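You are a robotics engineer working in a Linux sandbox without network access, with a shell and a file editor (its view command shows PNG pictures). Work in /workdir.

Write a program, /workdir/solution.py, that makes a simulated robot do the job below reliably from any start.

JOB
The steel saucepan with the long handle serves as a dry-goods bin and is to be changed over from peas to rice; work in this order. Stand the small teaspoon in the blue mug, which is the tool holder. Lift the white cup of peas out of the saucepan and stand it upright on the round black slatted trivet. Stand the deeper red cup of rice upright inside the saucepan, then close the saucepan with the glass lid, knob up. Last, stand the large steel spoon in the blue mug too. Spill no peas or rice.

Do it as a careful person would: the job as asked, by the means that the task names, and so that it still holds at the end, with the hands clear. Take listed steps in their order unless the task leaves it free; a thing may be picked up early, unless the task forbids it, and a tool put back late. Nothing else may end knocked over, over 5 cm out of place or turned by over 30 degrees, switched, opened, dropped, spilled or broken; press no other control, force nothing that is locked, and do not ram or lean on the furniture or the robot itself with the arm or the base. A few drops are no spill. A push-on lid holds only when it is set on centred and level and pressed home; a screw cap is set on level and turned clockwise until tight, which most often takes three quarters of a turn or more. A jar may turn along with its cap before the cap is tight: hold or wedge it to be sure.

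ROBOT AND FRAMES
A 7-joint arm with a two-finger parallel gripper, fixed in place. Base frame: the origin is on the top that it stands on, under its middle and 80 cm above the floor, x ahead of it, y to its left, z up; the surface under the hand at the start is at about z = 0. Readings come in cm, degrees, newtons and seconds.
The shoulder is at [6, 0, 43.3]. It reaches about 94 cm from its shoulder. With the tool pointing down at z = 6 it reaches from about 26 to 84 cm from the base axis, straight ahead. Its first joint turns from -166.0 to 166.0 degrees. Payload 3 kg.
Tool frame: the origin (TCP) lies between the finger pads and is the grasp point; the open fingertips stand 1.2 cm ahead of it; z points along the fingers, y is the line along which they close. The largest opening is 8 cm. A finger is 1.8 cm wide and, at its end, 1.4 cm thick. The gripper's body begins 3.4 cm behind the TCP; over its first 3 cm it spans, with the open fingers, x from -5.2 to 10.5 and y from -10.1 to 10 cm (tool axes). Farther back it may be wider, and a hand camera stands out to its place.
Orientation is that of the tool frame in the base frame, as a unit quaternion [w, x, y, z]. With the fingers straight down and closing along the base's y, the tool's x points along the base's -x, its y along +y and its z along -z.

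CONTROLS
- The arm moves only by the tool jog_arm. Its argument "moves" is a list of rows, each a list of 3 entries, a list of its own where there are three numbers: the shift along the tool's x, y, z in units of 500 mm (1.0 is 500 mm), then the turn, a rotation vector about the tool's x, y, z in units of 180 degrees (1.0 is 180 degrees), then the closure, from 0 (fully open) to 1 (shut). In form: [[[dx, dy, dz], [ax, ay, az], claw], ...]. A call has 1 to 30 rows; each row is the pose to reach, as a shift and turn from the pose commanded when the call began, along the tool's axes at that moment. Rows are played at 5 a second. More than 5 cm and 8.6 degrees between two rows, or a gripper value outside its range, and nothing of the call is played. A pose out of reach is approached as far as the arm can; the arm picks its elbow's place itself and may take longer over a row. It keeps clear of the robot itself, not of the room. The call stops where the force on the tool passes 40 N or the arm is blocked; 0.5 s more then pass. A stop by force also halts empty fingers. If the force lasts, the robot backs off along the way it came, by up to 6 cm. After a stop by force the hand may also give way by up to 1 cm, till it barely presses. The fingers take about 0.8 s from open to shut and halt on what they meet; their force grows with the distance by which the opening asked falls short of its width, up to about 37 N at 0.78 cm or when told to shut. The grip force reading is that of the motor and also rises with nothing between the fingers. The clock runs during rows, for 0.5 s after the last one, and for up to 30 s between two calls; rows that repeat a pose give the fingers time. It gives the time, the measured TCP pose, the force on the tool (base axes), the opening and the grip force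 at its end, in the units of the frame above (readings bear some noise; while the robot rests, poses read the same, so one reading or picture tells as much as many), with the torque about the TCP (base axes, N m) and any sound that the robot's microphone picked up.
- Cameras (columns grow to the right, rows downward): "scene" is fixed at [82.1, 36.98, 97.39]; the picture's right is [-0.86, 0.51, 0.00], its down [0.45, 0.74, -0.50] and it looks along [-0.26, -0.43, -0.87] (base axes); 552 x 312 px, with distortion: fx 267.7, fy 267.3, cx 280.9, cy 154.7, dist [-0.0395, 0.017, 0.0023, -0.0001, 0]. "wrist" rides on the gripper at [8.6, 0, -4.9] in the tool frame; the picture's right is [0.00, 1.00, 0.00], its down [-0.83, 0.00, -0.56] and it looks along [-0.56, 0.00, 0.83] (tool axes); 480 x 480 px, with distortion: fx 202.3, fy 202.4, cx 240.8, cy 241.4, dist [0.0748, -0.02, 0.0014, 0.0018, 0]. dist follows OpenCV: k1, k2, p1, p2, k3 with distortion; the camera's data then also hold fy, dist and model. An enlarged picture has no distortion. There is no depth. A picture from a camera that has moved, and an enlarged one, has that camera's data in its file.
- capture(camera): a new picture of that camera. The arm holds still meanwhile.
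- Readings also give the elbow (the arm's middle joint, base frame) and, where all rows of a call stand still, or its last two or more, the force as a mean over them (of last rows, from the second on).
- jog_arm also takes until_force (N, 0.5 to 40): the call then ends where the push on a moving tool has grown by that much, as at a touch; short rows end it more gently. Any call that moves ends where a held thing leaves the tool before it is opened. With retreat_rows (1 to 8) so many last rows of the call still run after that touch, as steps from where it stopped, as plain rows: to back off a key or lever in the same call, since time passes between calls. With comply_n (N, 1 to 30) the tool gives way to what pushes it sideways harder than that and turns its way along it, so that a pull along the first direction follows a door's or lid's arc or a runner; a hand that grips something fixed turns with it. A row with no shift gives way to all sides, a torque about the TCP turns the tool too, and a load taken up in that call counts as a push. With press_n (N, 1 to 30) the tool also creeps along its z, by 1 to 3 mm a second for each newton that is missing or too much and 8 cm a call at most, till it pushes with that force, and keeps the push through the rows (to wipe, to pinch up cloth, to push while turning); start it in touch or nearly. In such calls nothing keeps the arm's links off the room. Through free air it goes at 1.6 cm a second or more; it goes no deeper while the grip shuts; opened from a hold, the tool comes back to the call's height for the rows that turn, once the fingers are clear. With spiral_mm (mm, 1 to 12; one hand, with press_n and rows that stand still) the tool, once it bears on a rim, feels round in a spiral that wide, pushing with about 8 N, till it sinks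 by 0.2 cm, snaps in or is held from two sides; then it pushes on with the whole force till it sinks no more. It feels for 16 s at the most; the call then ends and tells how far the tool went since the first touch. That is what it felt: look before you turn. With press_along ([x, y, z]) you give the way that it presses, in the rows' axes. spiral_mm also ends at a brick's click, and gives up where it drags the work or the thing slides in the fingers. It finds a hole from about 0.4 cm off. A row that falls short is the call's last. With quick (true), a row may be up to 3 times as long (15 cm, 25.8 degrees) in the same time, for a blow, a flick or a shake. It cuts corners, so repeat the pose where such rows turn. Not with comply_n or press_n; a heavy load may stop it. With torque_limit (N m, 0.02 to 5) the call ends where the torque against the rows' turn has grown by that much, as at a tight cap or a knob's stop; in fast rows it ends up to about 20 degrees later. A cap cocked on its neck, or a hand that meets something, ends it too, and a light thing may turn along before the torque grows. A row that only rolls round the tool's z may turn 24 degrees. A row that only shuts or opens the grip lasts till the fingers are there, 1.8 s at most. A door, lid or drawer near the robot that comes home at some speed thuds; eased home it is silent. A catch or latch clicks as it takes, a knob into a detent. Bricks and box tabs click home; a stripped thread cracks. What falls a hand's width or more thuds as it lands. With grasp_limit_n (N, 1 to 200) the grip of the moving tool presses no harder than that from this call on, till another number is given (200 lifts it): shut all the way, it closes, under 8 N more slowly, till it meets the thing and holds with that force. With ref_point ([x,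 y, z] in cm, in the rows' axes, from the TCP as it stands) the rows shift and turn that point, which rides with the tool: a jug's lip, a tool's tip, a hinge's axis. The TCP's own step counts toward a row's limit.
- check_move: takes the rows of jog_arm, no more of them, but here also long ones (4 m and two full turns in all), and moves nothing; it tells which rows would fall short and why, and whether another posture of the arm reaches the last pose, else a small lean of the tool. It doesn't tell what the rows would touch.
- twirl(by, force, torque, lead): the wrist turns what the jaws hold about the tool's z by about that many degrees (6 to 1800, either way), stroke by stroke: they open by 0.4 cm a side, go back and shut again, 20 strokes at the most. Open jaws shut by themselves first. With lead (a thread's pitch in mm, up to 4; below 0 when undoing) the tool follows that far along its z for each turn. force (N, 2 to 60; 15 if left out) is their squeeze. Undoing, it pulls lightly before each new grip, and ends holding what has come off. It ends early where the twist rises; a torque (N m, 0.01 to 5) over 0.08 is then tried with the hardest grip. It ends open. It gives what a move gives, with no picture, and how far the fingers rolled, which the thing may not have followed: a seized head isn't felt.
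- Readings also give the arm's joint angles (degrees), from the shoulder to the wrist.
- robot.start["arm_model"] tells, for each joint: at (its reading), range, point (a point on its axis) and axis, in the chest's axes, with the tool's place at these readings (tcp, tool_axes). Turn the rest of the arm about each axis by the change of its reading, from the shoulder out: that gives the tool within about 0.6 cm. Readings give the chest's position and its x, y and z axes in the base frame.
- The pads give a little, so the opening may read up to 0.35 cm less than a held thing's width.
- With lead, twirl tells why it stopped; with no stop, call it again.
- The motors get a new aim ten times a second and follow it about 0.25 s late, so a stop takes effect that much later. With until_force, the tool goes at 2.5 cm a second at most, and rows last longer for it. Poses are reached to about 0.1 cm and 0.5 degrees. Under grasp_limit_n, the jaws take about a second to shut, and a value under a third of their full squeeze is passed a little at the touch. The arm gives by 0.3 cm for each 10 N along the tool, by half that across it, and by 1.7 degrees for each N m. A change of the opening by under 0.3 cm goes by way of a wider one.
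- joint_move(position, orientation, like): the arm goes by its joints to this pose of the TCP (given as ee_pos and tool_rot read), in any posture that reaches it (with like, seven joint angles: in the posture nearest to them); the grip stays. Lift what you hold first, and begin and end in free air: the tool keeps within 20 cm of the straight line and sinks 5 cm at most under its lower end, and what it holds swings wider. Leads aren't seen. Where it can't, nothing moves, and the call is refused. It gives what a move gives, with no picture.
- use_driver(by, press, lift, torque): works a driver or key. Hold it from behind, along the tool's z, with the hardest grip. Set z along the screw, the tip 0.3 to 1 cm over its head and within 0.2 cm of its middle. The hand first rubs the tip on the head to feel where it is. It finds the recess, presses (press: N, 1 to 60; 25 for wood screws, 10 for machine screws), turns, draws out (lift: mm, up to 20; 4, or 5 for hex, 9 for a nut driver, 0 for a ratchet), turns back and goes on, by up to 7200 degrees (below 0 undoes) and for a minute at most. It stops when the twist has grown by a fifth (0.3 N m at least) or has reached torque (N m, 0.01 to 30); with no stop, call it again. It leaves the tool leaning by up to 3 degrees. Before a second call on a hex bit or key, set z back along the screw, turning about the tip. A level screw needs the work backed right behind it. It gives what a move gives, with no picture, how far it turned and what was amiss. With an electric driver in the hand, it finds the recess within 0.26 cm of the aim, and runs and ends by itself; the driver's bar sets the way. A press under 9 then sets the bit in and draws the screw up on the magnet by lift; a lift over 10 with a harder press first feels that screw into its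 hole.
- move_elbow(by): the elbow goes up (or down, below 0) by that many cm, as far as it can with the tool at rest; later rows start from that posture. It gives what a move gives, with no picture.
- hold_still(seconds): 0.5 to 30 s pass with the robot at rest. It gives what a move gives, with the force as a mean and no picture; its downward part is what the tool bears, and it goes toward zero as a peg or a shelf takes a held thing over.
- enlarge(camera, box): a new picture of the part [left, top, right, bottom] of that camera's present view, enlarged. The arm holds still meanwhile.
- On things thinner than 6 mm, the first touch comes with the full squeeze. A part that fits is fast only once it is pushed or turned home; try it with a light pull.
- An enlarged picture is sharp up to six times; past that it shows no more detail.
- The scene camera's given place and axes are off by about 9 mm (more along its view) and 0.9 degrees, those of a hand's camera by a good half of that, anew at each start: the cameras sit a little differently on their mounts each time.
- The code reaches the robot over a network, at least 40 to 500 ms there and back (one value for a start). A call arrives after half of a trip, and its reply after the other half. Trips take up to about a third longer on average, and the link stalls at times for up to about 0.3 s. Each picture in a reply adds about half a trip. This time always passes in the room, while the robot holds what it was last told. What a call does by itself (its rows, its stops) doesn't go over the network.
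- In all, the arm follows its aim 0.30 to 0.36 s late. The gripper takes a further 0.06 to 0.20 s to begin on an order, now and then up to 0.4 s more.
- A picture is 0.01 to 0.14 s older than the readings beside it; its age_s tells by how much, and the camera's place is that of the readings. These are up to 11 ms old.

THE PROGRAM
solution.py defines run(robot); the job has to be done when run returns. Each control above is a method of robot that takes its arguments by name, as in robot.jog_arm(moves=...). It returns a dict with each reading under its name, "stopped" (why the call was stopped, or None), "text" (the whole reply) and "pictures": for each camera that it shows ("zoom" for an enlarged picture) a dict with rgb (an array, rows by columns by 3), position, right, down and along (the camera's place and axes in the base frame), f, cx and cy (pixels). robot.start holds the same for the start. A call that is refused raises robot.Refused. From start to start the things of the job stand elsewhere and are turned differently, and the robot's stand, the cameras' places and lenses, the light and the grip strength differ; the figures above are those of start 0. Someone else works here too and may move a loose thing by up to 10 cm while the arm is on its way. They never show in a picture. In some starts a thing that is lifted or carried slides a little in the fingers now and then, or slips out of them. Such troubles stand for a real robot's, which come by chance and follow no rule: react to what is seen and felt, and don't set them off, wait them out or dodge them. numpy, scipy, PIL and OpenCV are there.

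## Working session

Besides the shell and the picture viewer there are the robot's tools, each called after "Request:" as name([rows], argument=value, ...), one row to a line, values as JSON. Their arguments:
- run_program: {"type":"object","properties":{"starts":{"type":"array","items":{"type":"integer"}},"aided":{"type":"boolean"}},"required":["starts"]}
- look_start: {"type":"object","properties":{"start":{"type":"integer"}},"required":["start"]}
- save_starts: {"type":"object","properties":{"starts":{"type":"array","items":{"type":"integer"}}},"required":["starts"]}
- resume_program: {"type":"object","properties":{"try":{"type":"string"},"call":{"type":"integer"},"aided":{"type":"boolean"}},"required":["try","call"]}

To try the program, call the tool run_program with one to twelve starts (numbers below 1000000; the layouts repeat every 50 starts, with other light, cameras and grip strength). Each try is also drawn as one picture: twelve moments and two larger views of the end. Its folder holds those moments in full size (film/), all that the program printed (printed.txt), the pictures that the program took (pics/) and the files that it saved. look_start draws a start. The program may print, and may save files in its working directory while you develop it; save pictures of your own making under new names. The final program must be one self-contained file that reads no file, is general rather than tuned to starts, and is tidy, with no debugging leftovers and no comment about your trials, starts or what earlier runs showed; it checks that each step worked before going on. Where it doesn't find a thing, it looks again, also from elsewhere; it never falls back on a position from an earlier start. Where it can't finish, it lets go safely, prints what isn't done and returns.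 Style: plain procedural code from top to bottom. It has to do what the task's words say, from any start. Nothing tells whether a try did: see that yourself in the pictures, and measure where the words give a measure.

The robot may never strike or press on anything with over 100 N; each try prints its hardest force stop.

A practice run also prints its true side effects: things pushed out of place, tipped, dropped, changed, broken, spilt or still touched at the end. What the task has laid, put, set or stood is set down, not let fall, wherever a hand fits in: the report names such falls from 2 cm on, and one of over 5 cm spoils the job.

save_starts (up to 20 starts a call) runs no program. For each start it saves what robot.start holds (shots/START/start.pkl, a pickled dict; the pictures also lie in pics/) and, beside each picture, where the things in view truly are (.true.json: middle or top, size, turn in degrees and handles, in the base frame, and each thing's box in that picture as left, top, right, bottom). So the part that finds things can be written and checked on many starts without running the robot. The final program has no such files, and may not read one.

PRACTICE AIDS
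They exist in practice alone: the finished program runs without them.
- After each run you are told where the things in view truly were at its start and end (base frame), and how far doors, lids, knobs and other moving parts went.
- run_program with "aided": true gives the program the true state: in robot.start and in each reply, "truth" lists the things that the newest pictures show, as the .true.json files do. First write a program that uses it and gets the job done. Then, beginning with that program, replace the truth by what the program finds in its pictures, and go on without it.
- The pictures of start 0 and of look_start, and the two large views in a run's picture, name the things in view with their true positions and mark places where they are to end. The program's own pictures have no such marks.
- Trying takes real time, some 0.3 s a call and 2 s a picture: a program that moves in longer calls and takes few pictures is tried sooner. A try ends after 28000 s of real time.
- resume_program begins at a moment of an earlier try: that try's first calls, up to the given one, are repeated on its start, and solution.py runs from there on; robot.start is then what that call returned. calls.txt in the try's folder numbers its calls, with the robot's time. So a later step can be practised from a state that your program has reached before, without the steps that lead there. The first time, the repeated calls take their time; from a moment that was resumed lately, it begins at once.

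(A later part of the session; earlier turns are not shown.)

Request:
run_program(starts=[136,137,138,139,140,141,142,143,144,145], aided=false)

```text
start 136: the program ran to its end; ended at 816 s after 419 calls; force stops 0; side effects: none; picture: runs/084_start136/film.png
truly, at the start (base frame, cm): teaspoon middle [75.7, 9.8, 0.7], turned -158.0 degrees; mug middle [85.0, -22.8, 4.8], turned -90.0 degrees; cup of peas middle [67.0, -19.0, 4.3], turned 180.0 degrees; trivet middle [26.8, 1.6, 0.9], turned -105.0 degrees; cup of rice middle [49.9, -24.4, 4.3], turned -20.0 degrees; saucepan middle [67.0, -27.4, 4.9], turned -90.0 degrees; saucepan lid middle [102.5, 2.8, 2.9], turned -96.0 degrees; spoon middle [55.9, 2.3, 0.9], turned -119.0 degrees; quail egg middle [29.7, -42.7, 18.5], turned -31.0 degrees; quail egg middle [27.2, -40.8, 18.1], turned -32.0 degrees; aluminium pot middle [25.0, -41.5, 18.4], turned 180.0 degrees; skimmer middle [16.3, -38.5, 24.2], turned 149.0 degrees; quail egg middle [26.8, -45.9, 20.0], turned 25.0 degrees; quail egg middle [24.4, -41.9, 17.7], turned 29.0 degrees; quail egg middle [27.0, -43.7, 17.5], turned -151.0 degrees; quail egg middle [24.6, -44.6, 19.0], turned -111.0 degrees
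truly, at the end (base frame, cm): teaspoon middle [82.3, -20.2, 7.5], turned -15.0 degrees; mug middle [85.0, -22.8, 4.8], turned -90.0 degrees; cup of peas middle [26.8, 1.5, 5.6], turned 105.0 degrees; trivet middle [26.8, 1.6, 0.9], turned -105.0 degrees; cup of rice middle [67.0, -19.0, 4.8], turned -4.0 degrees; saucepan middle [67.0, -27.4, 4.9], turned -90.0 degrees; saucepan lid middle [67.1, -19.1, 12.0], turned -63.0 degrees; spoon middle [82.6, -20.4, 9.7], turned -14.0 degrees; garlic bulb middle [98.0, -21.0, 4.4], turned -160.0 degrees; mortar middle [85.0, -38.0, 4.3], turned 180.0 degrees; carrot middle [108.0, -31.0, 3.4], turned -172.0 degrees; wooden board middle [108.0, -25.0, 0.9], turned -178.0 degrees; peeled quail egg middle [98.8, -43.3, 1.7], turned 0.0 degrees; steel bowl middle [75.0, -52.0, 4.3], turned 180.0 degrees; peeled quail egg middle [98.8, -46.8, 1.7], turned -17.0 degrees; peeled quail egg middle [103.2, -43.3, 1.7], turned -162.0 degrees
truly, parts that move: left burner knob turns from 0 (shut) to 160 (open) degrees: 0 at the start, 0 to 0 on the way, 0 at the end; right pot cupboard door turns from 0 (shut) to 108 (open) degrees: 0 at the start, 0 to 0 on the way, 0 at the end; left pot cupboard door turns from 0 (shut) to 108 (open) degrees: 0 at the start, 0 to 0 on the way, 0 at the end; top counter unit drawer slides from 0 (shut) to 475 (open) mm: 0 at the start, 0 to 0 on the way, 0 at the end; second counter unit drawer slides from 0 (shut) to 475 (open) mm: 0 at the start, 0 to 0 on the way, 0 at the end

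start 137: the program ran to its end; ended at 1761 s after 876 calls; force stops 0; side effects: none; picture: runs/084_start137/film.png
truly, at the start (base frame, cm): teaspoon middle [81.8, 10.2, 0.7], turned -18.0 degrees; mug middle [93.4, -11.4, 4.8], turned 68.0 degrees; cup of peas middle [77.0, -19.0, 4.3], turned 180.0 degrees; trivet middle [50.4, 4.9, 0.9], turned 87.0 degrees; cup of rice middle [61.0, -13.0, 4.3], turned 180.0 degrees; saucepan middle [77.0, -27.4, 4.9], turned -90.0 degrees; saucepan lid middle [116.8, 0.0, 2.9], turned 160.0 degrees; spoon middle [79.7, -0.1, 0.9], turned 180.0 degrees; quail egg middle [39.7, -42.7, 18.5], turned -31.0 degrees; quail egg middle [37.2, -40.8, 18.1], turned -32.0 degrees; aluminium pot middle [35.0, -41.5, 18.4], turned 180.0 degrees; quail egg middle [36.8, -45.9, 20.0], turned 25.0 degrees; skimmer middle [26.3, -38.5, 24.2], turned 149.0 degrees; quail egg middle [34.6, -44.6, 19.0], turned -111.0 degrees; quail egg middle [34.4, -41.9, 17.7], turned 29.0 degrees; quail egg middle [37.0, -43.7, 17.5], turned -151.0 degrees
truly, at the end (base frame, cm): teaspoon middle [90.0, -12.7, 7.4], turned -8.0 degrees; mug middle [93.4, -11.4, 4.8], turned 68.0 degrees; cup of peas middle [50.5, 4.9, 5.6], turned -150.0 degrees; trivet middle [50.4, 4.9, 0.9], turned 87.0 degrees; cup of rice middle [77.2, -19.0, 4.8], turned 31.0 degrees; saucepan middle [77.0, -27.4, 4.9], turned -90.0 degrees; saucepan lid middle [77.1, -19.0, 12.0], turned 112.0 degrees; spoon middle [90.2, -12.6, 9.6], turned -8.0 degrees; garlic bulb middle [108.0, -21.0, 4.4], turned -160.0 degrees; mortar middle [95.0, -38.0, 4.3], turned 180.0 degrees; carrot middle [118.0, -31.0, 3.4], turned -172.0 degrees; wooden board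 middle [118.0, -25.0, 0.9], turned -178.0 degrees
truly, parts that move: left burner knob turns from 0 (shut) to 160 (open) degrees: 0 at the start, 0 to 0 on the way, 0 at the end; right pot cupboard door turns from 0 (shut) to 108 (open) degrees: 0 at the start, 0 to 0 on the way, 0 at the end; top counter unit drawer slides from 0 (shut) to 475 (open) mm: 0 at the start, 0 to 0 on the way, 0 at the end; left pot cupboard door turns from 0 (shut) to 108 (open) degrees: 0 at the start, 0 to 0 on the way, 0 at the end

start 138: the program ran to its end; ended at 382 s after 205 calls; force stops 0; side effects: none; picture: runs/084_start138/film.png
truly, at the start (base frame, cm): teaspoon middle [73.0, 7.2, 0.7], turned 98.0 degrees; mug middle [73.6, -21.5, 4.8], turned -3.0 degrees; cup of peas middle [57.0, -19.0, 4.3], turned 180.0 degrees; trivet middle [26.4, -5.1, 0.9], turned 142.0 degrees; cup of rice middle [39.3, -29.9, 4.3], turned 70.0 degrees; saucepan middle [57.0, -27.3, 4.9], turned -90.0 degrees; saucepan lid middle [93.8, 5.0, 2.9], turned -142.0 degrees; spoon middle [54.5, 7.7, 0.9], turned 25.0 degrees; quail egg middle [19.7, -42.7, 18.5], turned -31.0 degrees; quail egg middle [17.2, -40.8, 18.1], turned -32.0 degrees; quail egg middle [16.8, -45.9, 20.0], turned 25.0 degrees; quail egg middle [18.9, -46.0, 18.0], turned -51.0 degrees; quail egg middle [17.0, -43.7, 17.5], turned -151.0 degrees; aluminium pot middle [15.0, -41.5, 18.4], turned 180.0 degrees; quail egg middle [14.6, -44.6, 19.0], turned -111.0 degrees; quail egg middle [14.4, -41.9, 17.7], turned 29.0 degrees
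truly, at the end (base frame, cm): teaspoon middle [69.3, -20.5, 7.4], turned -18.0 degrees; mug middle [73.6, -21.5, 4.8], turned -3.0 degrees; trivet middle [26.4, -5.1, 0.9], turned 142.0 degrees; cup of rice middle [56.9, -19.0, 4.8], turned 98.0 degrees; saucepan middle [57.0, -27.3, 4.9], turned -90.0 degrees; saucepan lid middle [57.2, -19.0, 12.0], turned -156.0 degrees; spoon middle [69.3, -20.8, 9.6], turned -18.0 degrees; mortar middle [75.0, -38.0, 4.3], turned 180.0 degrees; garlic bulb middle [88.0, -21.0, 4.4], turned -160.0 degrees; carrot middle [98.0, -31.0, 3.4], turned -172.0 degrees; steel bowl middle [65.0, -52.0, 4.3], turned 180.0 degrees; peeled quail egg middle [88.8, -43.3, 1.7], turned 0.0 degrees; wooden board middle [98.0, -25.0, 0.9], turned -178.0 degrees; peeled quail egg middle [88.8, -46.8, 1.7], turned -17.0 degrees; peeled quail egg middle [93.2, -43.3, 1.7], turned -162.0 degrees; yellow dish middle [91.0, -45.0, 1.5], turned 180.0 degrees
truly, parts that move: left burner knob turns from 0 (shut) to 160 (open) degrees: 0 at the start, 0 to 0 on the way, 0 at the end

start 139: the program ran to its end; ended at 690 s after 346 calls; force stops 1, the hardest at 40 N; side effects: none; picture: runs/084_start139/film.png
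truly, at the start (base frame, cm): teaspoon middle [70.1, 11.6, 0.7], turned 2.0 degrees; mug middle [79.3, -24.1, 4.8], turned -84.0 degrees; cup of peas middle [62.0, -19.0, 4.3], turned 180.0 degrees; trivet middle [26.5, -0.6, 0.9], turned -39.0 degrees; cup of rice middle [44.7, -21.7, 4.3], turned -80.0 degrees; saucepan middle [62.0, -27.3, 4.9], turned -90.0 degrees; saucepan lid middle [91.5, 3.0, 2.9], turned 144.0 degrees; spoon middle [52.8, 2.9, 0.9], turned -72.0 degrees; quail egg middle [24.7, -42.7, 18.5], turned -31.0 degrees; aluminium pot middle [20.0, -41.5, 18.4], turned 180.0 degrees; quail egg middle [21.8, -45.9, 20.0], turned 25.0 degrees; quail egg middle [23.9, -46.0, 18.0], turned -51.0 degrees; quail egg middle [19.6, -44.6, 19.0], turned -111.0 degrees; skimmer middle [11.3, -38.5, 24.2], turned 149.0 degrees; quail egg middle [17.8, -46.3, 20.3], turned -171.0 degrees; burner cap middle [20.0, -41.5, 10.8], turned 180.0 degrees
truly, at the end (base frame, cm): teaspoon middle [76.7, -21.6, 7.2], turned -15.0 degrees; mug middle [79.3, -24.1, 4.8], turned -84.0 degrees; trivet middle [26.5, -0.6, 0.9], turned -39.0 degrees; cup of rice middle [62.0, -19.0, 4.8], turned -65.0 degrees; saucepan middle [62.0, -27.3, 4.9], turned -90.0 degrees; saucepan lid middle [62.1, -19.1, 12.0], turned 144.0 degrees; spoon middle [77.1, -21.1, 9.2], turned -20.0 degrees; mortar middle [80.0, -38.0, 4.3], turned 180.0 degrees; garlic bulb middle [93.0, -21.0, 4.4], turned -160.0 degrees; carrot middle [103.0, -31.0, 3.4], turned -172.0 degrees; wooden board middle [103.0, -25.0, 0.9], turned -178.0 degrees; peeled quail egg middle [93.8, -43.3, 1.7], turned 0.0 degrees; steel bowl middle [70.0, -52.0, 4.3], turned 180.0 degrees; peeled quail egg middle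 [93.8, -46.8, 1.7], turned -17.0 degrees; peeled quail egg middle [98.2, -43.3, 1.7], turned -162.0 degrees; yellow dish middle [96.0, -45.0, 1.5], turned 180.0 degrees
truly, parts that move: left burner knob turns from 0 (shut) to 160 (open) degrees: 0 at the start, 0 to 0 on the way, 0 at the end; right pot cupboard door turns from 0 (shut) to 108 (open) degrees: 0 at the start, 0 to 0 on the way, 0 at the end
Trouble: the fingers have lost the teaspoon.
Trouble: the hand finds no way to the teaspoon.
Trouble: the fingers have lost the teaspoon.
Trouble: the fingers have lost the large spoon.

start 140: the program ran to its end; ended at 1325 s after 730 calls; force stops 0; side effects: none; picture: runs/084_start140/film.png
truly, at the start (base frame, cm): teaspoon middle [79.0, 3.0, 0.7], turned -180.0 degrees; mug middle [85.0, -22.8, 4.8], turned -90.0 degrees; cup of peas middle [67.0, -19.0, 4.3], turned 180.0 degrees; trivet middle [34.1, -5.8, 0.9], turned 10.0 degrees; cup of rice middle [51.2, -19.1, 4.3], turned -7.0 degrees; saucepan middle [67.0, -27.3, 4.9], turned -90.0 degrees; saucepan lid middle [113.7, 1.7, 2.9], turned 42.0 degrees; spoon middle [53.6, 6.4, 0.9], turned -86.0 degrees; quail egg middle [29.7, -42.7, 18.5], turned -31.0 degrees; aluminium pot middle [25.0, -41.5, 18.4], turned -180.0 degrees; quail egg middle [26.8, -45.9, 20.0], turned 25.0 degrees; quail egg middle [29.0, -46.0, 18.0], turned -51.0 degrees; skimmer middle [16.3, -38.5, 24.2], turned 149.0 degrees; quail egg middle [24.6, -44.5, 19.0], turned -111.0 degrees; left burner knob middle [25.0, -18.9, 5.1], turned to 0.0 degrees (shut 0.0, open 160.0); pan support middle [23.7, -41.5, 11.0], turned 180.0 degrees
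truly, at the end (base frame, cm): teaspoon middle [82.2, -20.1, 7.5], turned -15.0 degrees; mug middle [85.0, -22.8, 4.8], turned -90.0 degrees; cup of peas middle [34.2, -5.8, 5.6], turned 149.0 degrees; trivet middle [34.1, -5.8, 0.9], turned 10.0 degrees; cup of rice middle [66.9, -19.1, 4.8], turned -10.0 degrees; saucepan middle [67.0, -27.3, 4.9], turned -90.0 degrees; saucepan lid middle [67.2, -19.1, 12.0], turned 52.0 degrees; spoon middle [82.7, -20.3, 9.7], turned -15.0 degrees; garlic bulb middle [98.0, -21.0, 4.4], turned -160.0 degrees; mortar middle [85.0, -38.0, 4.3], turned 180.0 degrees; carrot middle [108.0, -31.0, 3.4], turned -172.0 degrees; wooden board middle [108.0, -25.0, 0.9], turned -178.0 degrees; peeled quail egg middle [98.8, -43.3, 1.7], turned 0.0 degrees; steel bowl middle [75.0, -52.0, 4.3], turned 180.0 degrees; peeled quail egg middle [98.8, -46.7, 1.7], turned -17.0 degrees; peeled quail egg middle [103.2, -43.3, 1.7], turned -162.0 degrees
truly, parts that move: left burner knob turns from 0 (shut) to 160 (open) degrees: 0 at the start, 0 to 0 on the way, 0 at the end; left pot cupboard door turns from 0 (shut) to 108 (open) degrees: 0 at the start, 0 to 0 on the way, 0 at the end; right pot cupboard door turns from 0 (shut) to 108 (open) degrees: 0 at the start, 0 to 0 on the way, 0 at the end; top counter unit drawer slides from 0 (shut) to 475 (open) mm: 0 at the start, 0 to 0 on the way, 0 at the end
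Trouble: the teaspoon has moved.

start 141: the program ran to its end; ended at 1456 s after 808 calls; force stops 0; side effects: none; picture: runs/084_start141/film.png
truly, at the start (base frame, cm): teaspoon middle [79.0, 3.0, 0.7], turned 180.0 degrees; mug middle [85.0, -22.8, 4.8], turned -90.0 degrees; cup of peas middle [67.0, -19.0, 4.3], turned 180.0 degrees; trivet middle [31.7, -7.2, 0.9], turned 20.0 degrees; cup of rice middle [51.0, -13.0, 4.3], turned 180.0 degrees; saucepan middle [67.0, -27.4, 4.9], turned -90.0 degrees; saucepan lid middle [115.9, -0.2, 2.9], turned -9.0 degrees; spoon middle [74.3, -3.3, 0.9], turned -8.0 degrees; aluminium pot middle [25.0, -41.5, 18.4], turned 180.0 degrees; skimmer middle [16.3, -38.5, 24.2], turned 149.0 degrees; left burner knob middle [25.0, -18.9, 5.1], turned to 0.0 degrees (shut 0.0, open 160.0); pan support middle [23.7, -41.5, 11.0], turned 180.0 degrees
truly, at the end (base frame, cm): teaspoon middle [82.3, -20.3, 7.4], turned -16.0 degrees; mug middle [85.0, -22.8, 4.8], turned -90.0 degrees; cup of peas middle [31.7, -7.1, 5.6], turned 120.0 degrees; trivet middle [31.7, -7.2, 0.9], turned 20.0 degrees; cup of rice middle [67.0, -19.0, 4.8], turned 180.0 degrees; saucepan middle [67.0, -27.4, 4.9], turned -90.0 degrees; saucepan lid middle [67.1, -19.1, 12.0], turned 12.0 degrees; spoon middle [82.5, -20.4, 9.7], turned -16.0 degrees; garlic bulb middle [98.0, -21.0, 4.4], turned -160.0 degrees; mortar middle [85.0, -38.0, 4.3], turned 180.0 degrees; carrot middle [108.0, -31.0, 3.4], turned -172.0 degrees; wooden board middle [108.0, -25.0, 0.9], turned -178.0 degrees; peeled quail egg middle [98.8, -43.3, 1.7], turned 0.0 degrees; steel bowl middle [75.0, -52.0, 4.3], turned 180.0 degrees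; peeled quail egg middle [98.8, -46.8, 1.7], turned -17.0 degrees; peeled quail egg middle [103.2, -43.3, 1.7], turned -162.0 degrees
truly, parts that move: left burner knob turns from 0 (shut) to 160 (open) degrees: 0 at the start, 0 to 0 on the way, 0 at the end; left pot cupboard door turns from 0 (shut) to 108 (open) degrees: 0 at the start, 0 to 0 on the way, 0 at the end; right pot cupboard door turns from 0 (shut) to 108 (open) degrees: 0 at the start, 0 to 0 on the way, 0 at the end; top counter unit drawer slides from 0 (shut) to 475 (open) mm: 0 at the start, 0 to 0 on the way, 0 at the end; second counter unit drawer slides from 0 (shut) to 475 (open) mm: 0 at the start, 0 to 0 on the way, 0 at the end
Trouble: the fingers get no hold on the teaspoon.
Trouble: the teaspoon does not sit right in the fingers.

start 142: the program ran to its end; ended at 465 s after 261 calls; force stops 0; side effects: none; picture: runs/084_start142/film.png
truly, at the start (base frame, cm): teaspoon middle [53.3, 11.7, 0.7], turned 8.0 degrees; mug middle [67.8, -16.3, 4.8], turned 69.0 degrees; cup of peas middle [52.0, -19.0, 4.3], turned 180.0 degrees; trivet middle [29.2, 0.2, 0.9], turned 79.0 degrees; cup of rice middle [35.9, -23.2, 4.3], turned 85.0 degrees; saucepan middle [52.0, -27.3, 4.9], turned -90.0 degrees; saucepan lid middle [79.0, 2.8, 2.9], turned 100.0 degrees; spoon middle [51.7, -3.7, 0.9], turned 7.0 degrees
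truly, at the end (base frame, cm): teaspoon middle [65.4, -17.5, 6.7], turned -22.0 degrees; mug middle [67.8, -16.3, 4.8], turned 69.0 degrees; cup of peas middle [29.3, 0.5, 5.6], turned 38.0 degrees; trivet middle [29.2, 0.2, 0.9], turned 79.0 degrees; cup of rice middle [52.0, -19.0, 4.8], turned -33.0 degrees; saucepan middle [52.0, -27.3, 4.9], turned -90.0 degrees; saucepan lid middle [52.0, -18.9, 12.0], turned 96.0 degrees; spoon middle [64.8, -17.8, 8.8], turned -18.0 degrees; garlic bulb middle [83.0, -21.0, 4.4], turned -160.0 degrees; mortar middle [70.0, -38.0, 4.3], turned 180.0 degrees; carrot middle [93.0, -31.0, 3.4], turned -172.0 degrees; wooden board middle [93.0, -25.0, 0.9], turned -178.0 degrees; peeled quail egg middle [83.8, -43.3, 1.7], turned 0.0 degrees; steel bowl middle [60.0, -52.0, 4.3], turned 180.0 degrees; peeled quail egg middle [83.8, -46.8, 1.7], turned -17.0 degrees; peeled quail egg middle [88.2, -43.3, 1.7], turned -162.0 degrees
truly, parts that move: right pot cupboard door turns from 0 (shut) to 108 (open) degrees: 0 at the start, 0 to 0 on the way, 0 at the end; left burner knob turns from 0 (shut) to 160 (open) degrees: 0 at the start, 0 to 0 on the way, 0 at the end; left pot cupboard door turns from 0 (shut) to 108 (open) degrees: 0 at the start, 0 to 0 on the way, 0 at the end
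Trouble: the fingers have lost the large spoon.
Trouble: the large spoon has moved.

start 143: the program ran to its end; ended at 345 s after 210 calls; force stops 0; side effects: none; picture: runs/084_start143/film.png
truly, at the start (base frame, cm): teaspoon middle [69.0, 3.0, 0.7], turned 180.0 degrees; mug middle [75.0, -22.8, 4.8], turned -90.0 degrees; cup of peas middle [57.0, -19.0, 4.3], turned 180.0 degrees; trivet middle [29.7, 0.6, 0.9], turned -135.0 degrees; cup of rice middle [39.8, -24.1, 4.3], turned 154.0 degrees; saucepan middle [57.0, -27.3, 4.9], turned -90.0 degrees; saucepan lid middle [96.3, 2.8, 2.9], turned 97.0 degrees; spoon middle [55.5, -6.4, 0.9], turned -179.0 degrees; quail egg middle [19.7, -42.7, 18.5], turned -31.0 degrees; quail egg middle [17.2, -40.8, 18.1], turned -32.0 degrees; quail egg middle [18.9, -46.0, 18.0], turned -51.0 degrees; quail egg middle [16.8, -45.9, 20.0], turned 25.0 degrees; quail egg middle [17.0, -43.7, 17.5], turned -151.0 degrees; aluminium pot middle [15.0, -41.5, 18.4], turned 180.0 degrees; quail egg middle [14.6, -44.6, 19.0], turned -111.0 degrees; quail egg middle [14.4, -41.9, 17.7], turned 29.0 degrees
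truly, at the end (base frame, cm): teaspoon middle [72.4, -20.2, 7.4], turned -18.0 degrees; mug middle [75.0, -22.8, 4.8], turned -90.0 degrees; cup of peas middle [29.8, 0.7, 5.6], turned 90.0 degrees; trivet middle [29.7, 0.6, 0.9], turned -135.0 degrees; cup of rice middle [56.9, -19.0, 4.8], turned 167.0 degrees; saucepan middle [57.0, -27.3, 4.9], turned -90.0 degrees; saucepan lid middle [57.1, -19.1, 12.0], turned 97.0 degrees; spoon middle [72.5, -20.3, 9.7], turned -17.0 degrees; garlic bulb middle [88.0, -21.0, 4.4], turned -160.0 degrees; mortar middle [75.0, -38.0, 4.3], turned 180.0 degrees; carrot middle [98.0, -31.0, 3.4], turned -172.0 degrees; wooden board middle [98.0, -25.0, 0.9], turned -178.0 degrees; peeled quail egg middle [88.8, -43.3, 1.7], turned 0.0 degrees; steel bowl middle [65.0, -52.0, 4.3], turned 180.0 degrees; peeled quail egg middle [88.8, -46.8, 1.7], turned -17.0 degrees; peeled quail egg middle [93.2, -43.3, 1.7], turned -162.0 degrees
truly, parts that move: left pot cupboard door turns from 0 (shut) to 108 (open) degrees: 0 at the start, 0 to 0 on the way, 0 at the end; right pot cupboard door turns from 0 (shut) to 108 (open) degrees: 0 at the start, 0 to 0 on the way, 0 at the end; left burner knob turns from 0 (shut) to 160 (open) degrees: 0 at the start, 0 to 0 on the way, 0 at the end

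start 144: the program ran to its end; ended at 399 s after 199 calls; force stops 0; side effects: none; picture: runs/084_start144/film.png
truly, at the start (base frame, cm): teaspoon middle [69.1, 8.9, 0.7], turned 32.0 degrees; mug middle [80.0, -22.8, 4.8], turned -90.0 degrees; cup of peas middle [62.0, -19.0, 4.3], turned 180.0 degrees; trivet middle [34.6, 4.1, 0.9], turned -12.0 degrees; cup of rice middle [46.0, -13.0, 4.3], turned 180.0 degrees; saucepan middle [62.0, -27.3, 4.9], turned -90.0 degrees; saucepan lid middle [88.6, -0.5, 2.9], turned 173.0 degrees; spoon middle [64.7, -0.1, 0.9], turned 180.0 degrees
truly, at the end (base frame, cm): teaspoon middle [77.4, -20.3, 7.4], turned -18.0 degrees; mug middle [80.0, -22.8, 4.8], turned -90.0 degrees; cup of peas middle [34.5, 4.1, 5.6], turned 165.0 degrees; trivet middle [34.6, 4.1, 0.9], turned -12.0 degrees; cup of rice middle [61.9, -18.9, 4.8], turned 179.0 degrees; saucepan middle [62.0, -27.3, 4.9], turned -90.0 degrees; saucepan lid middle [61.9, -19.1, 12.0], turned 172.0 degrees; spoon middle [77.5, -20.2, 9.7], turned -16.0 degrees; garlic bulb middle [93.0, -21.0, 4.4], turned -160.0 degrees; mortar middle [80.0, -38.0, 4.3], turned 180.0 degrees; carrot middle [103.0, -31.0, 3.4], turned -172.0 degrees; wooden board middle [103.0, -25.0, 0.9], turned -178.0 degrees; peeled quail egg middle [93.8, -43.3, 1.7], turned 0.0 degrees; steel bowl middle [70.0, -52.0, 4.3], turned 180.0 degrees; peeled quail egg middle [93.8, -46.8, 1.7], turned -17.0 degrees; peeled quail egg middle [98.2, -43.3, 1.7], turned -162.0 degrees
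truly, parts that move: left burner knob turns from 0 (shut) to 160 (open) degrees: 0 at the start, 0 to 0 on the way, 0 at the end

start 145: the program ran to its end; ended at 395 s after 233 calls; force stops 0; side effects: none; picture: runs/084_start145/film.png
truly, at the start (base frame, cm): teaspoon middle [64.7, 8.7, 0.7], turned 40.0 degrees; mug middle [68.7, -16.7, 4.8], turned 6.0 degrees; cup of peas middle [52.0, -19.0, 4.3], turned 180.0 degrees; trivet middle [29.9, 6.3, 0.9], turned 169.0 degrees; cup of rice middle [35.3, -28.1, 4.3], turned 74.0 degrees; saucepan middle [52.0, -27.3, 4.9], turned -90.0 degrees; saucepan lid middle [83.7, 4.0, 2.9], turned 105.0 degrees; spoon middle [51.7, 4.9, 0.9], turned 94.0 degrees
truly, at the end (base frame, cm): teaspoon middle [65.2, -16.2, 6.7], turned -11.0 degrees; mug middle [68.7, -16.7, 4.8], turned 6.0 degrees; cup of peas middle [30.1, 6.5, 5.6], turned 35.0 degrees; trivet middle [29.9, 6.3, 0.9], turned 170.0 degrees; cup of rice middle [52.0, -19.1, 4.8], turned 103.0 degrees; saucepan middle [52.0, -27.3, 4.9], turned -90.0 degrees; saucepan lid middle [52.2, -19.1, 12.0], turned 105.0 degrees; spoon middle [64.9, -16.1, 8.7], turned -18.0 degrees; garlic bulb middle [83.0, -21.0, 4.4], turned -160.0 degrees; mortar middle [70.0, -38.0, 4.3], turned 180.0 degrees; carrot middle [93.0, -31.0, 3.4], turned -172.0 degrees; wooden board middle [93.0, -25.0, 0.9], turned -178.0 degrees; peeled quail egg middle [83.8, -43.3, 1.7], turned 0.0 degrees; steel bowl middle [60.0, -52.0, 4.3], turned 180.0 degrees; peeled quail egg middle [83.8, -46.7, 1.7], turned -17.0 degrees; peeled quail egg middle [88.2, -43.3, 1.7], turned -162.0 degrees
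truly, parts that move: left burner knob turns from 0 (shut) to 160 (open) degrees: 0 at the start, 0 to 0 on the way, 0 at the end
Trouble: the teaspoon has moved.
Trouble: the hand finds no way to the teaspoon.
```

```bash
cd /workdir; cmp solution.py dev/final_084.py && echo solution-is-084; grep -c "open(\|truth" solution.py; python3 -c "
import cv2,glob,numpy as np
rows=[]
for s in (138,139):
    f=sorted(glob.glob('runs/084_start%d/film/*.png'%s)); print(f[-4:-1])
    rows.append(np.hstack([cv2.imread(x) for x in f[-4:-1]]))
cv2.imwrite('/tmp/a.png',np.vstack(rows))"
```

```text
solution-is-084
0
['runs/084_start138/film/08_221s.png', 'runs/084_start138/film/09_264s.png', 'runs/084_start138/film/10_327s.png']
['runs/084_start139/film/08_323s.png', 'runs/084_start139/film/09_450s.png', 'runs/084_start139/film/10_560s.png']
```

View /tmp/a.png

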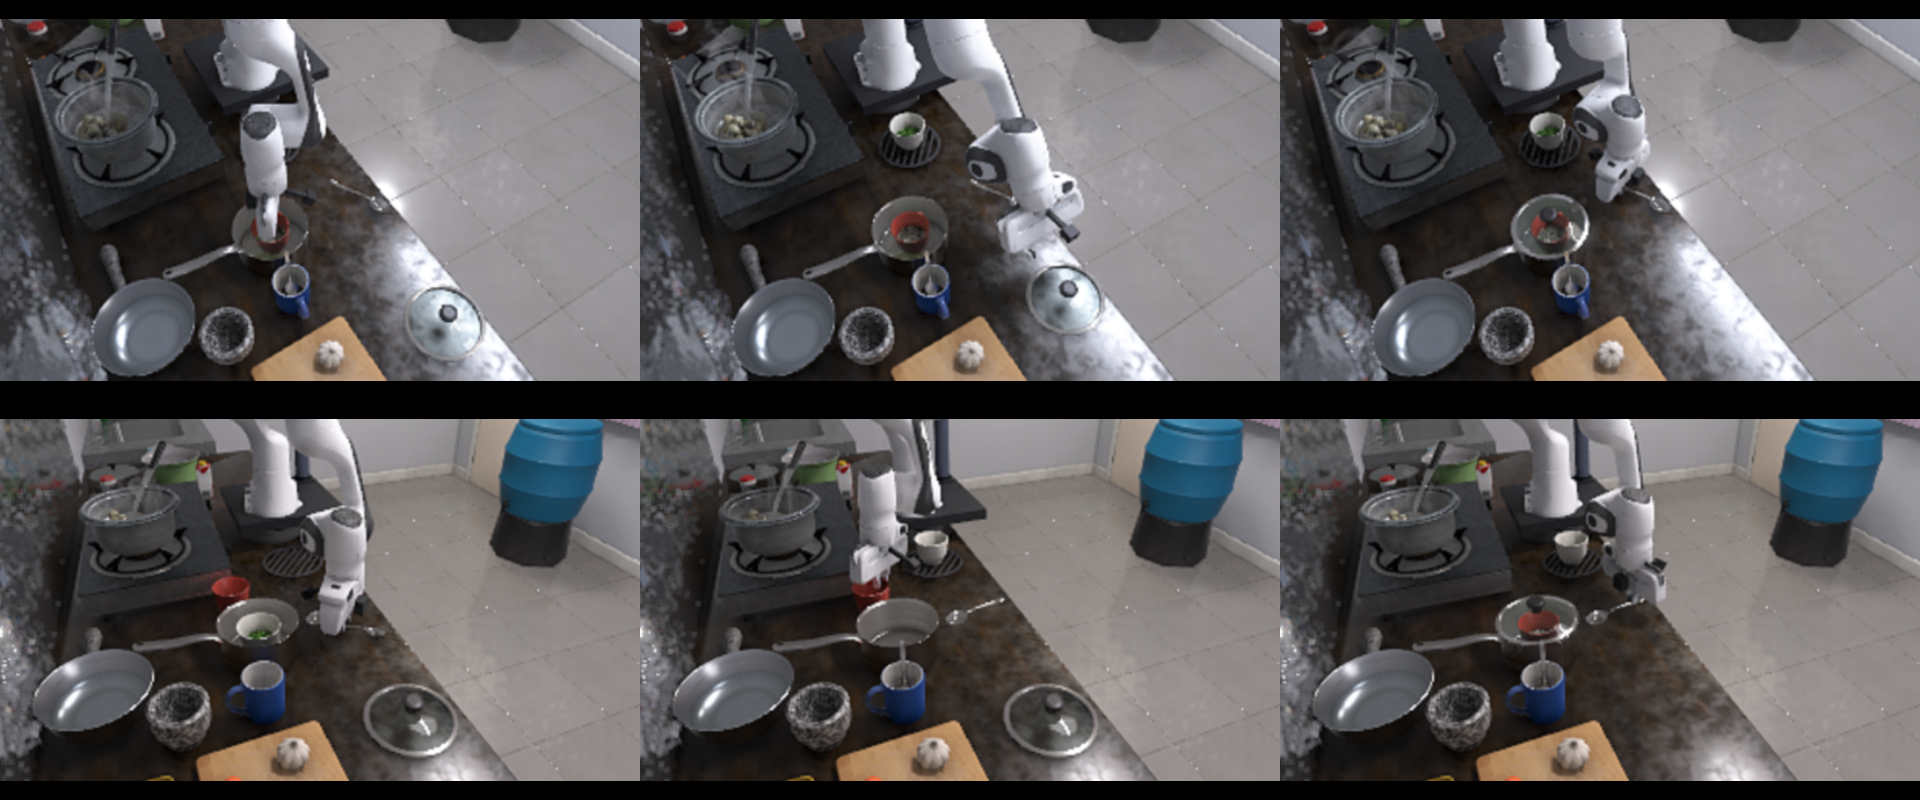

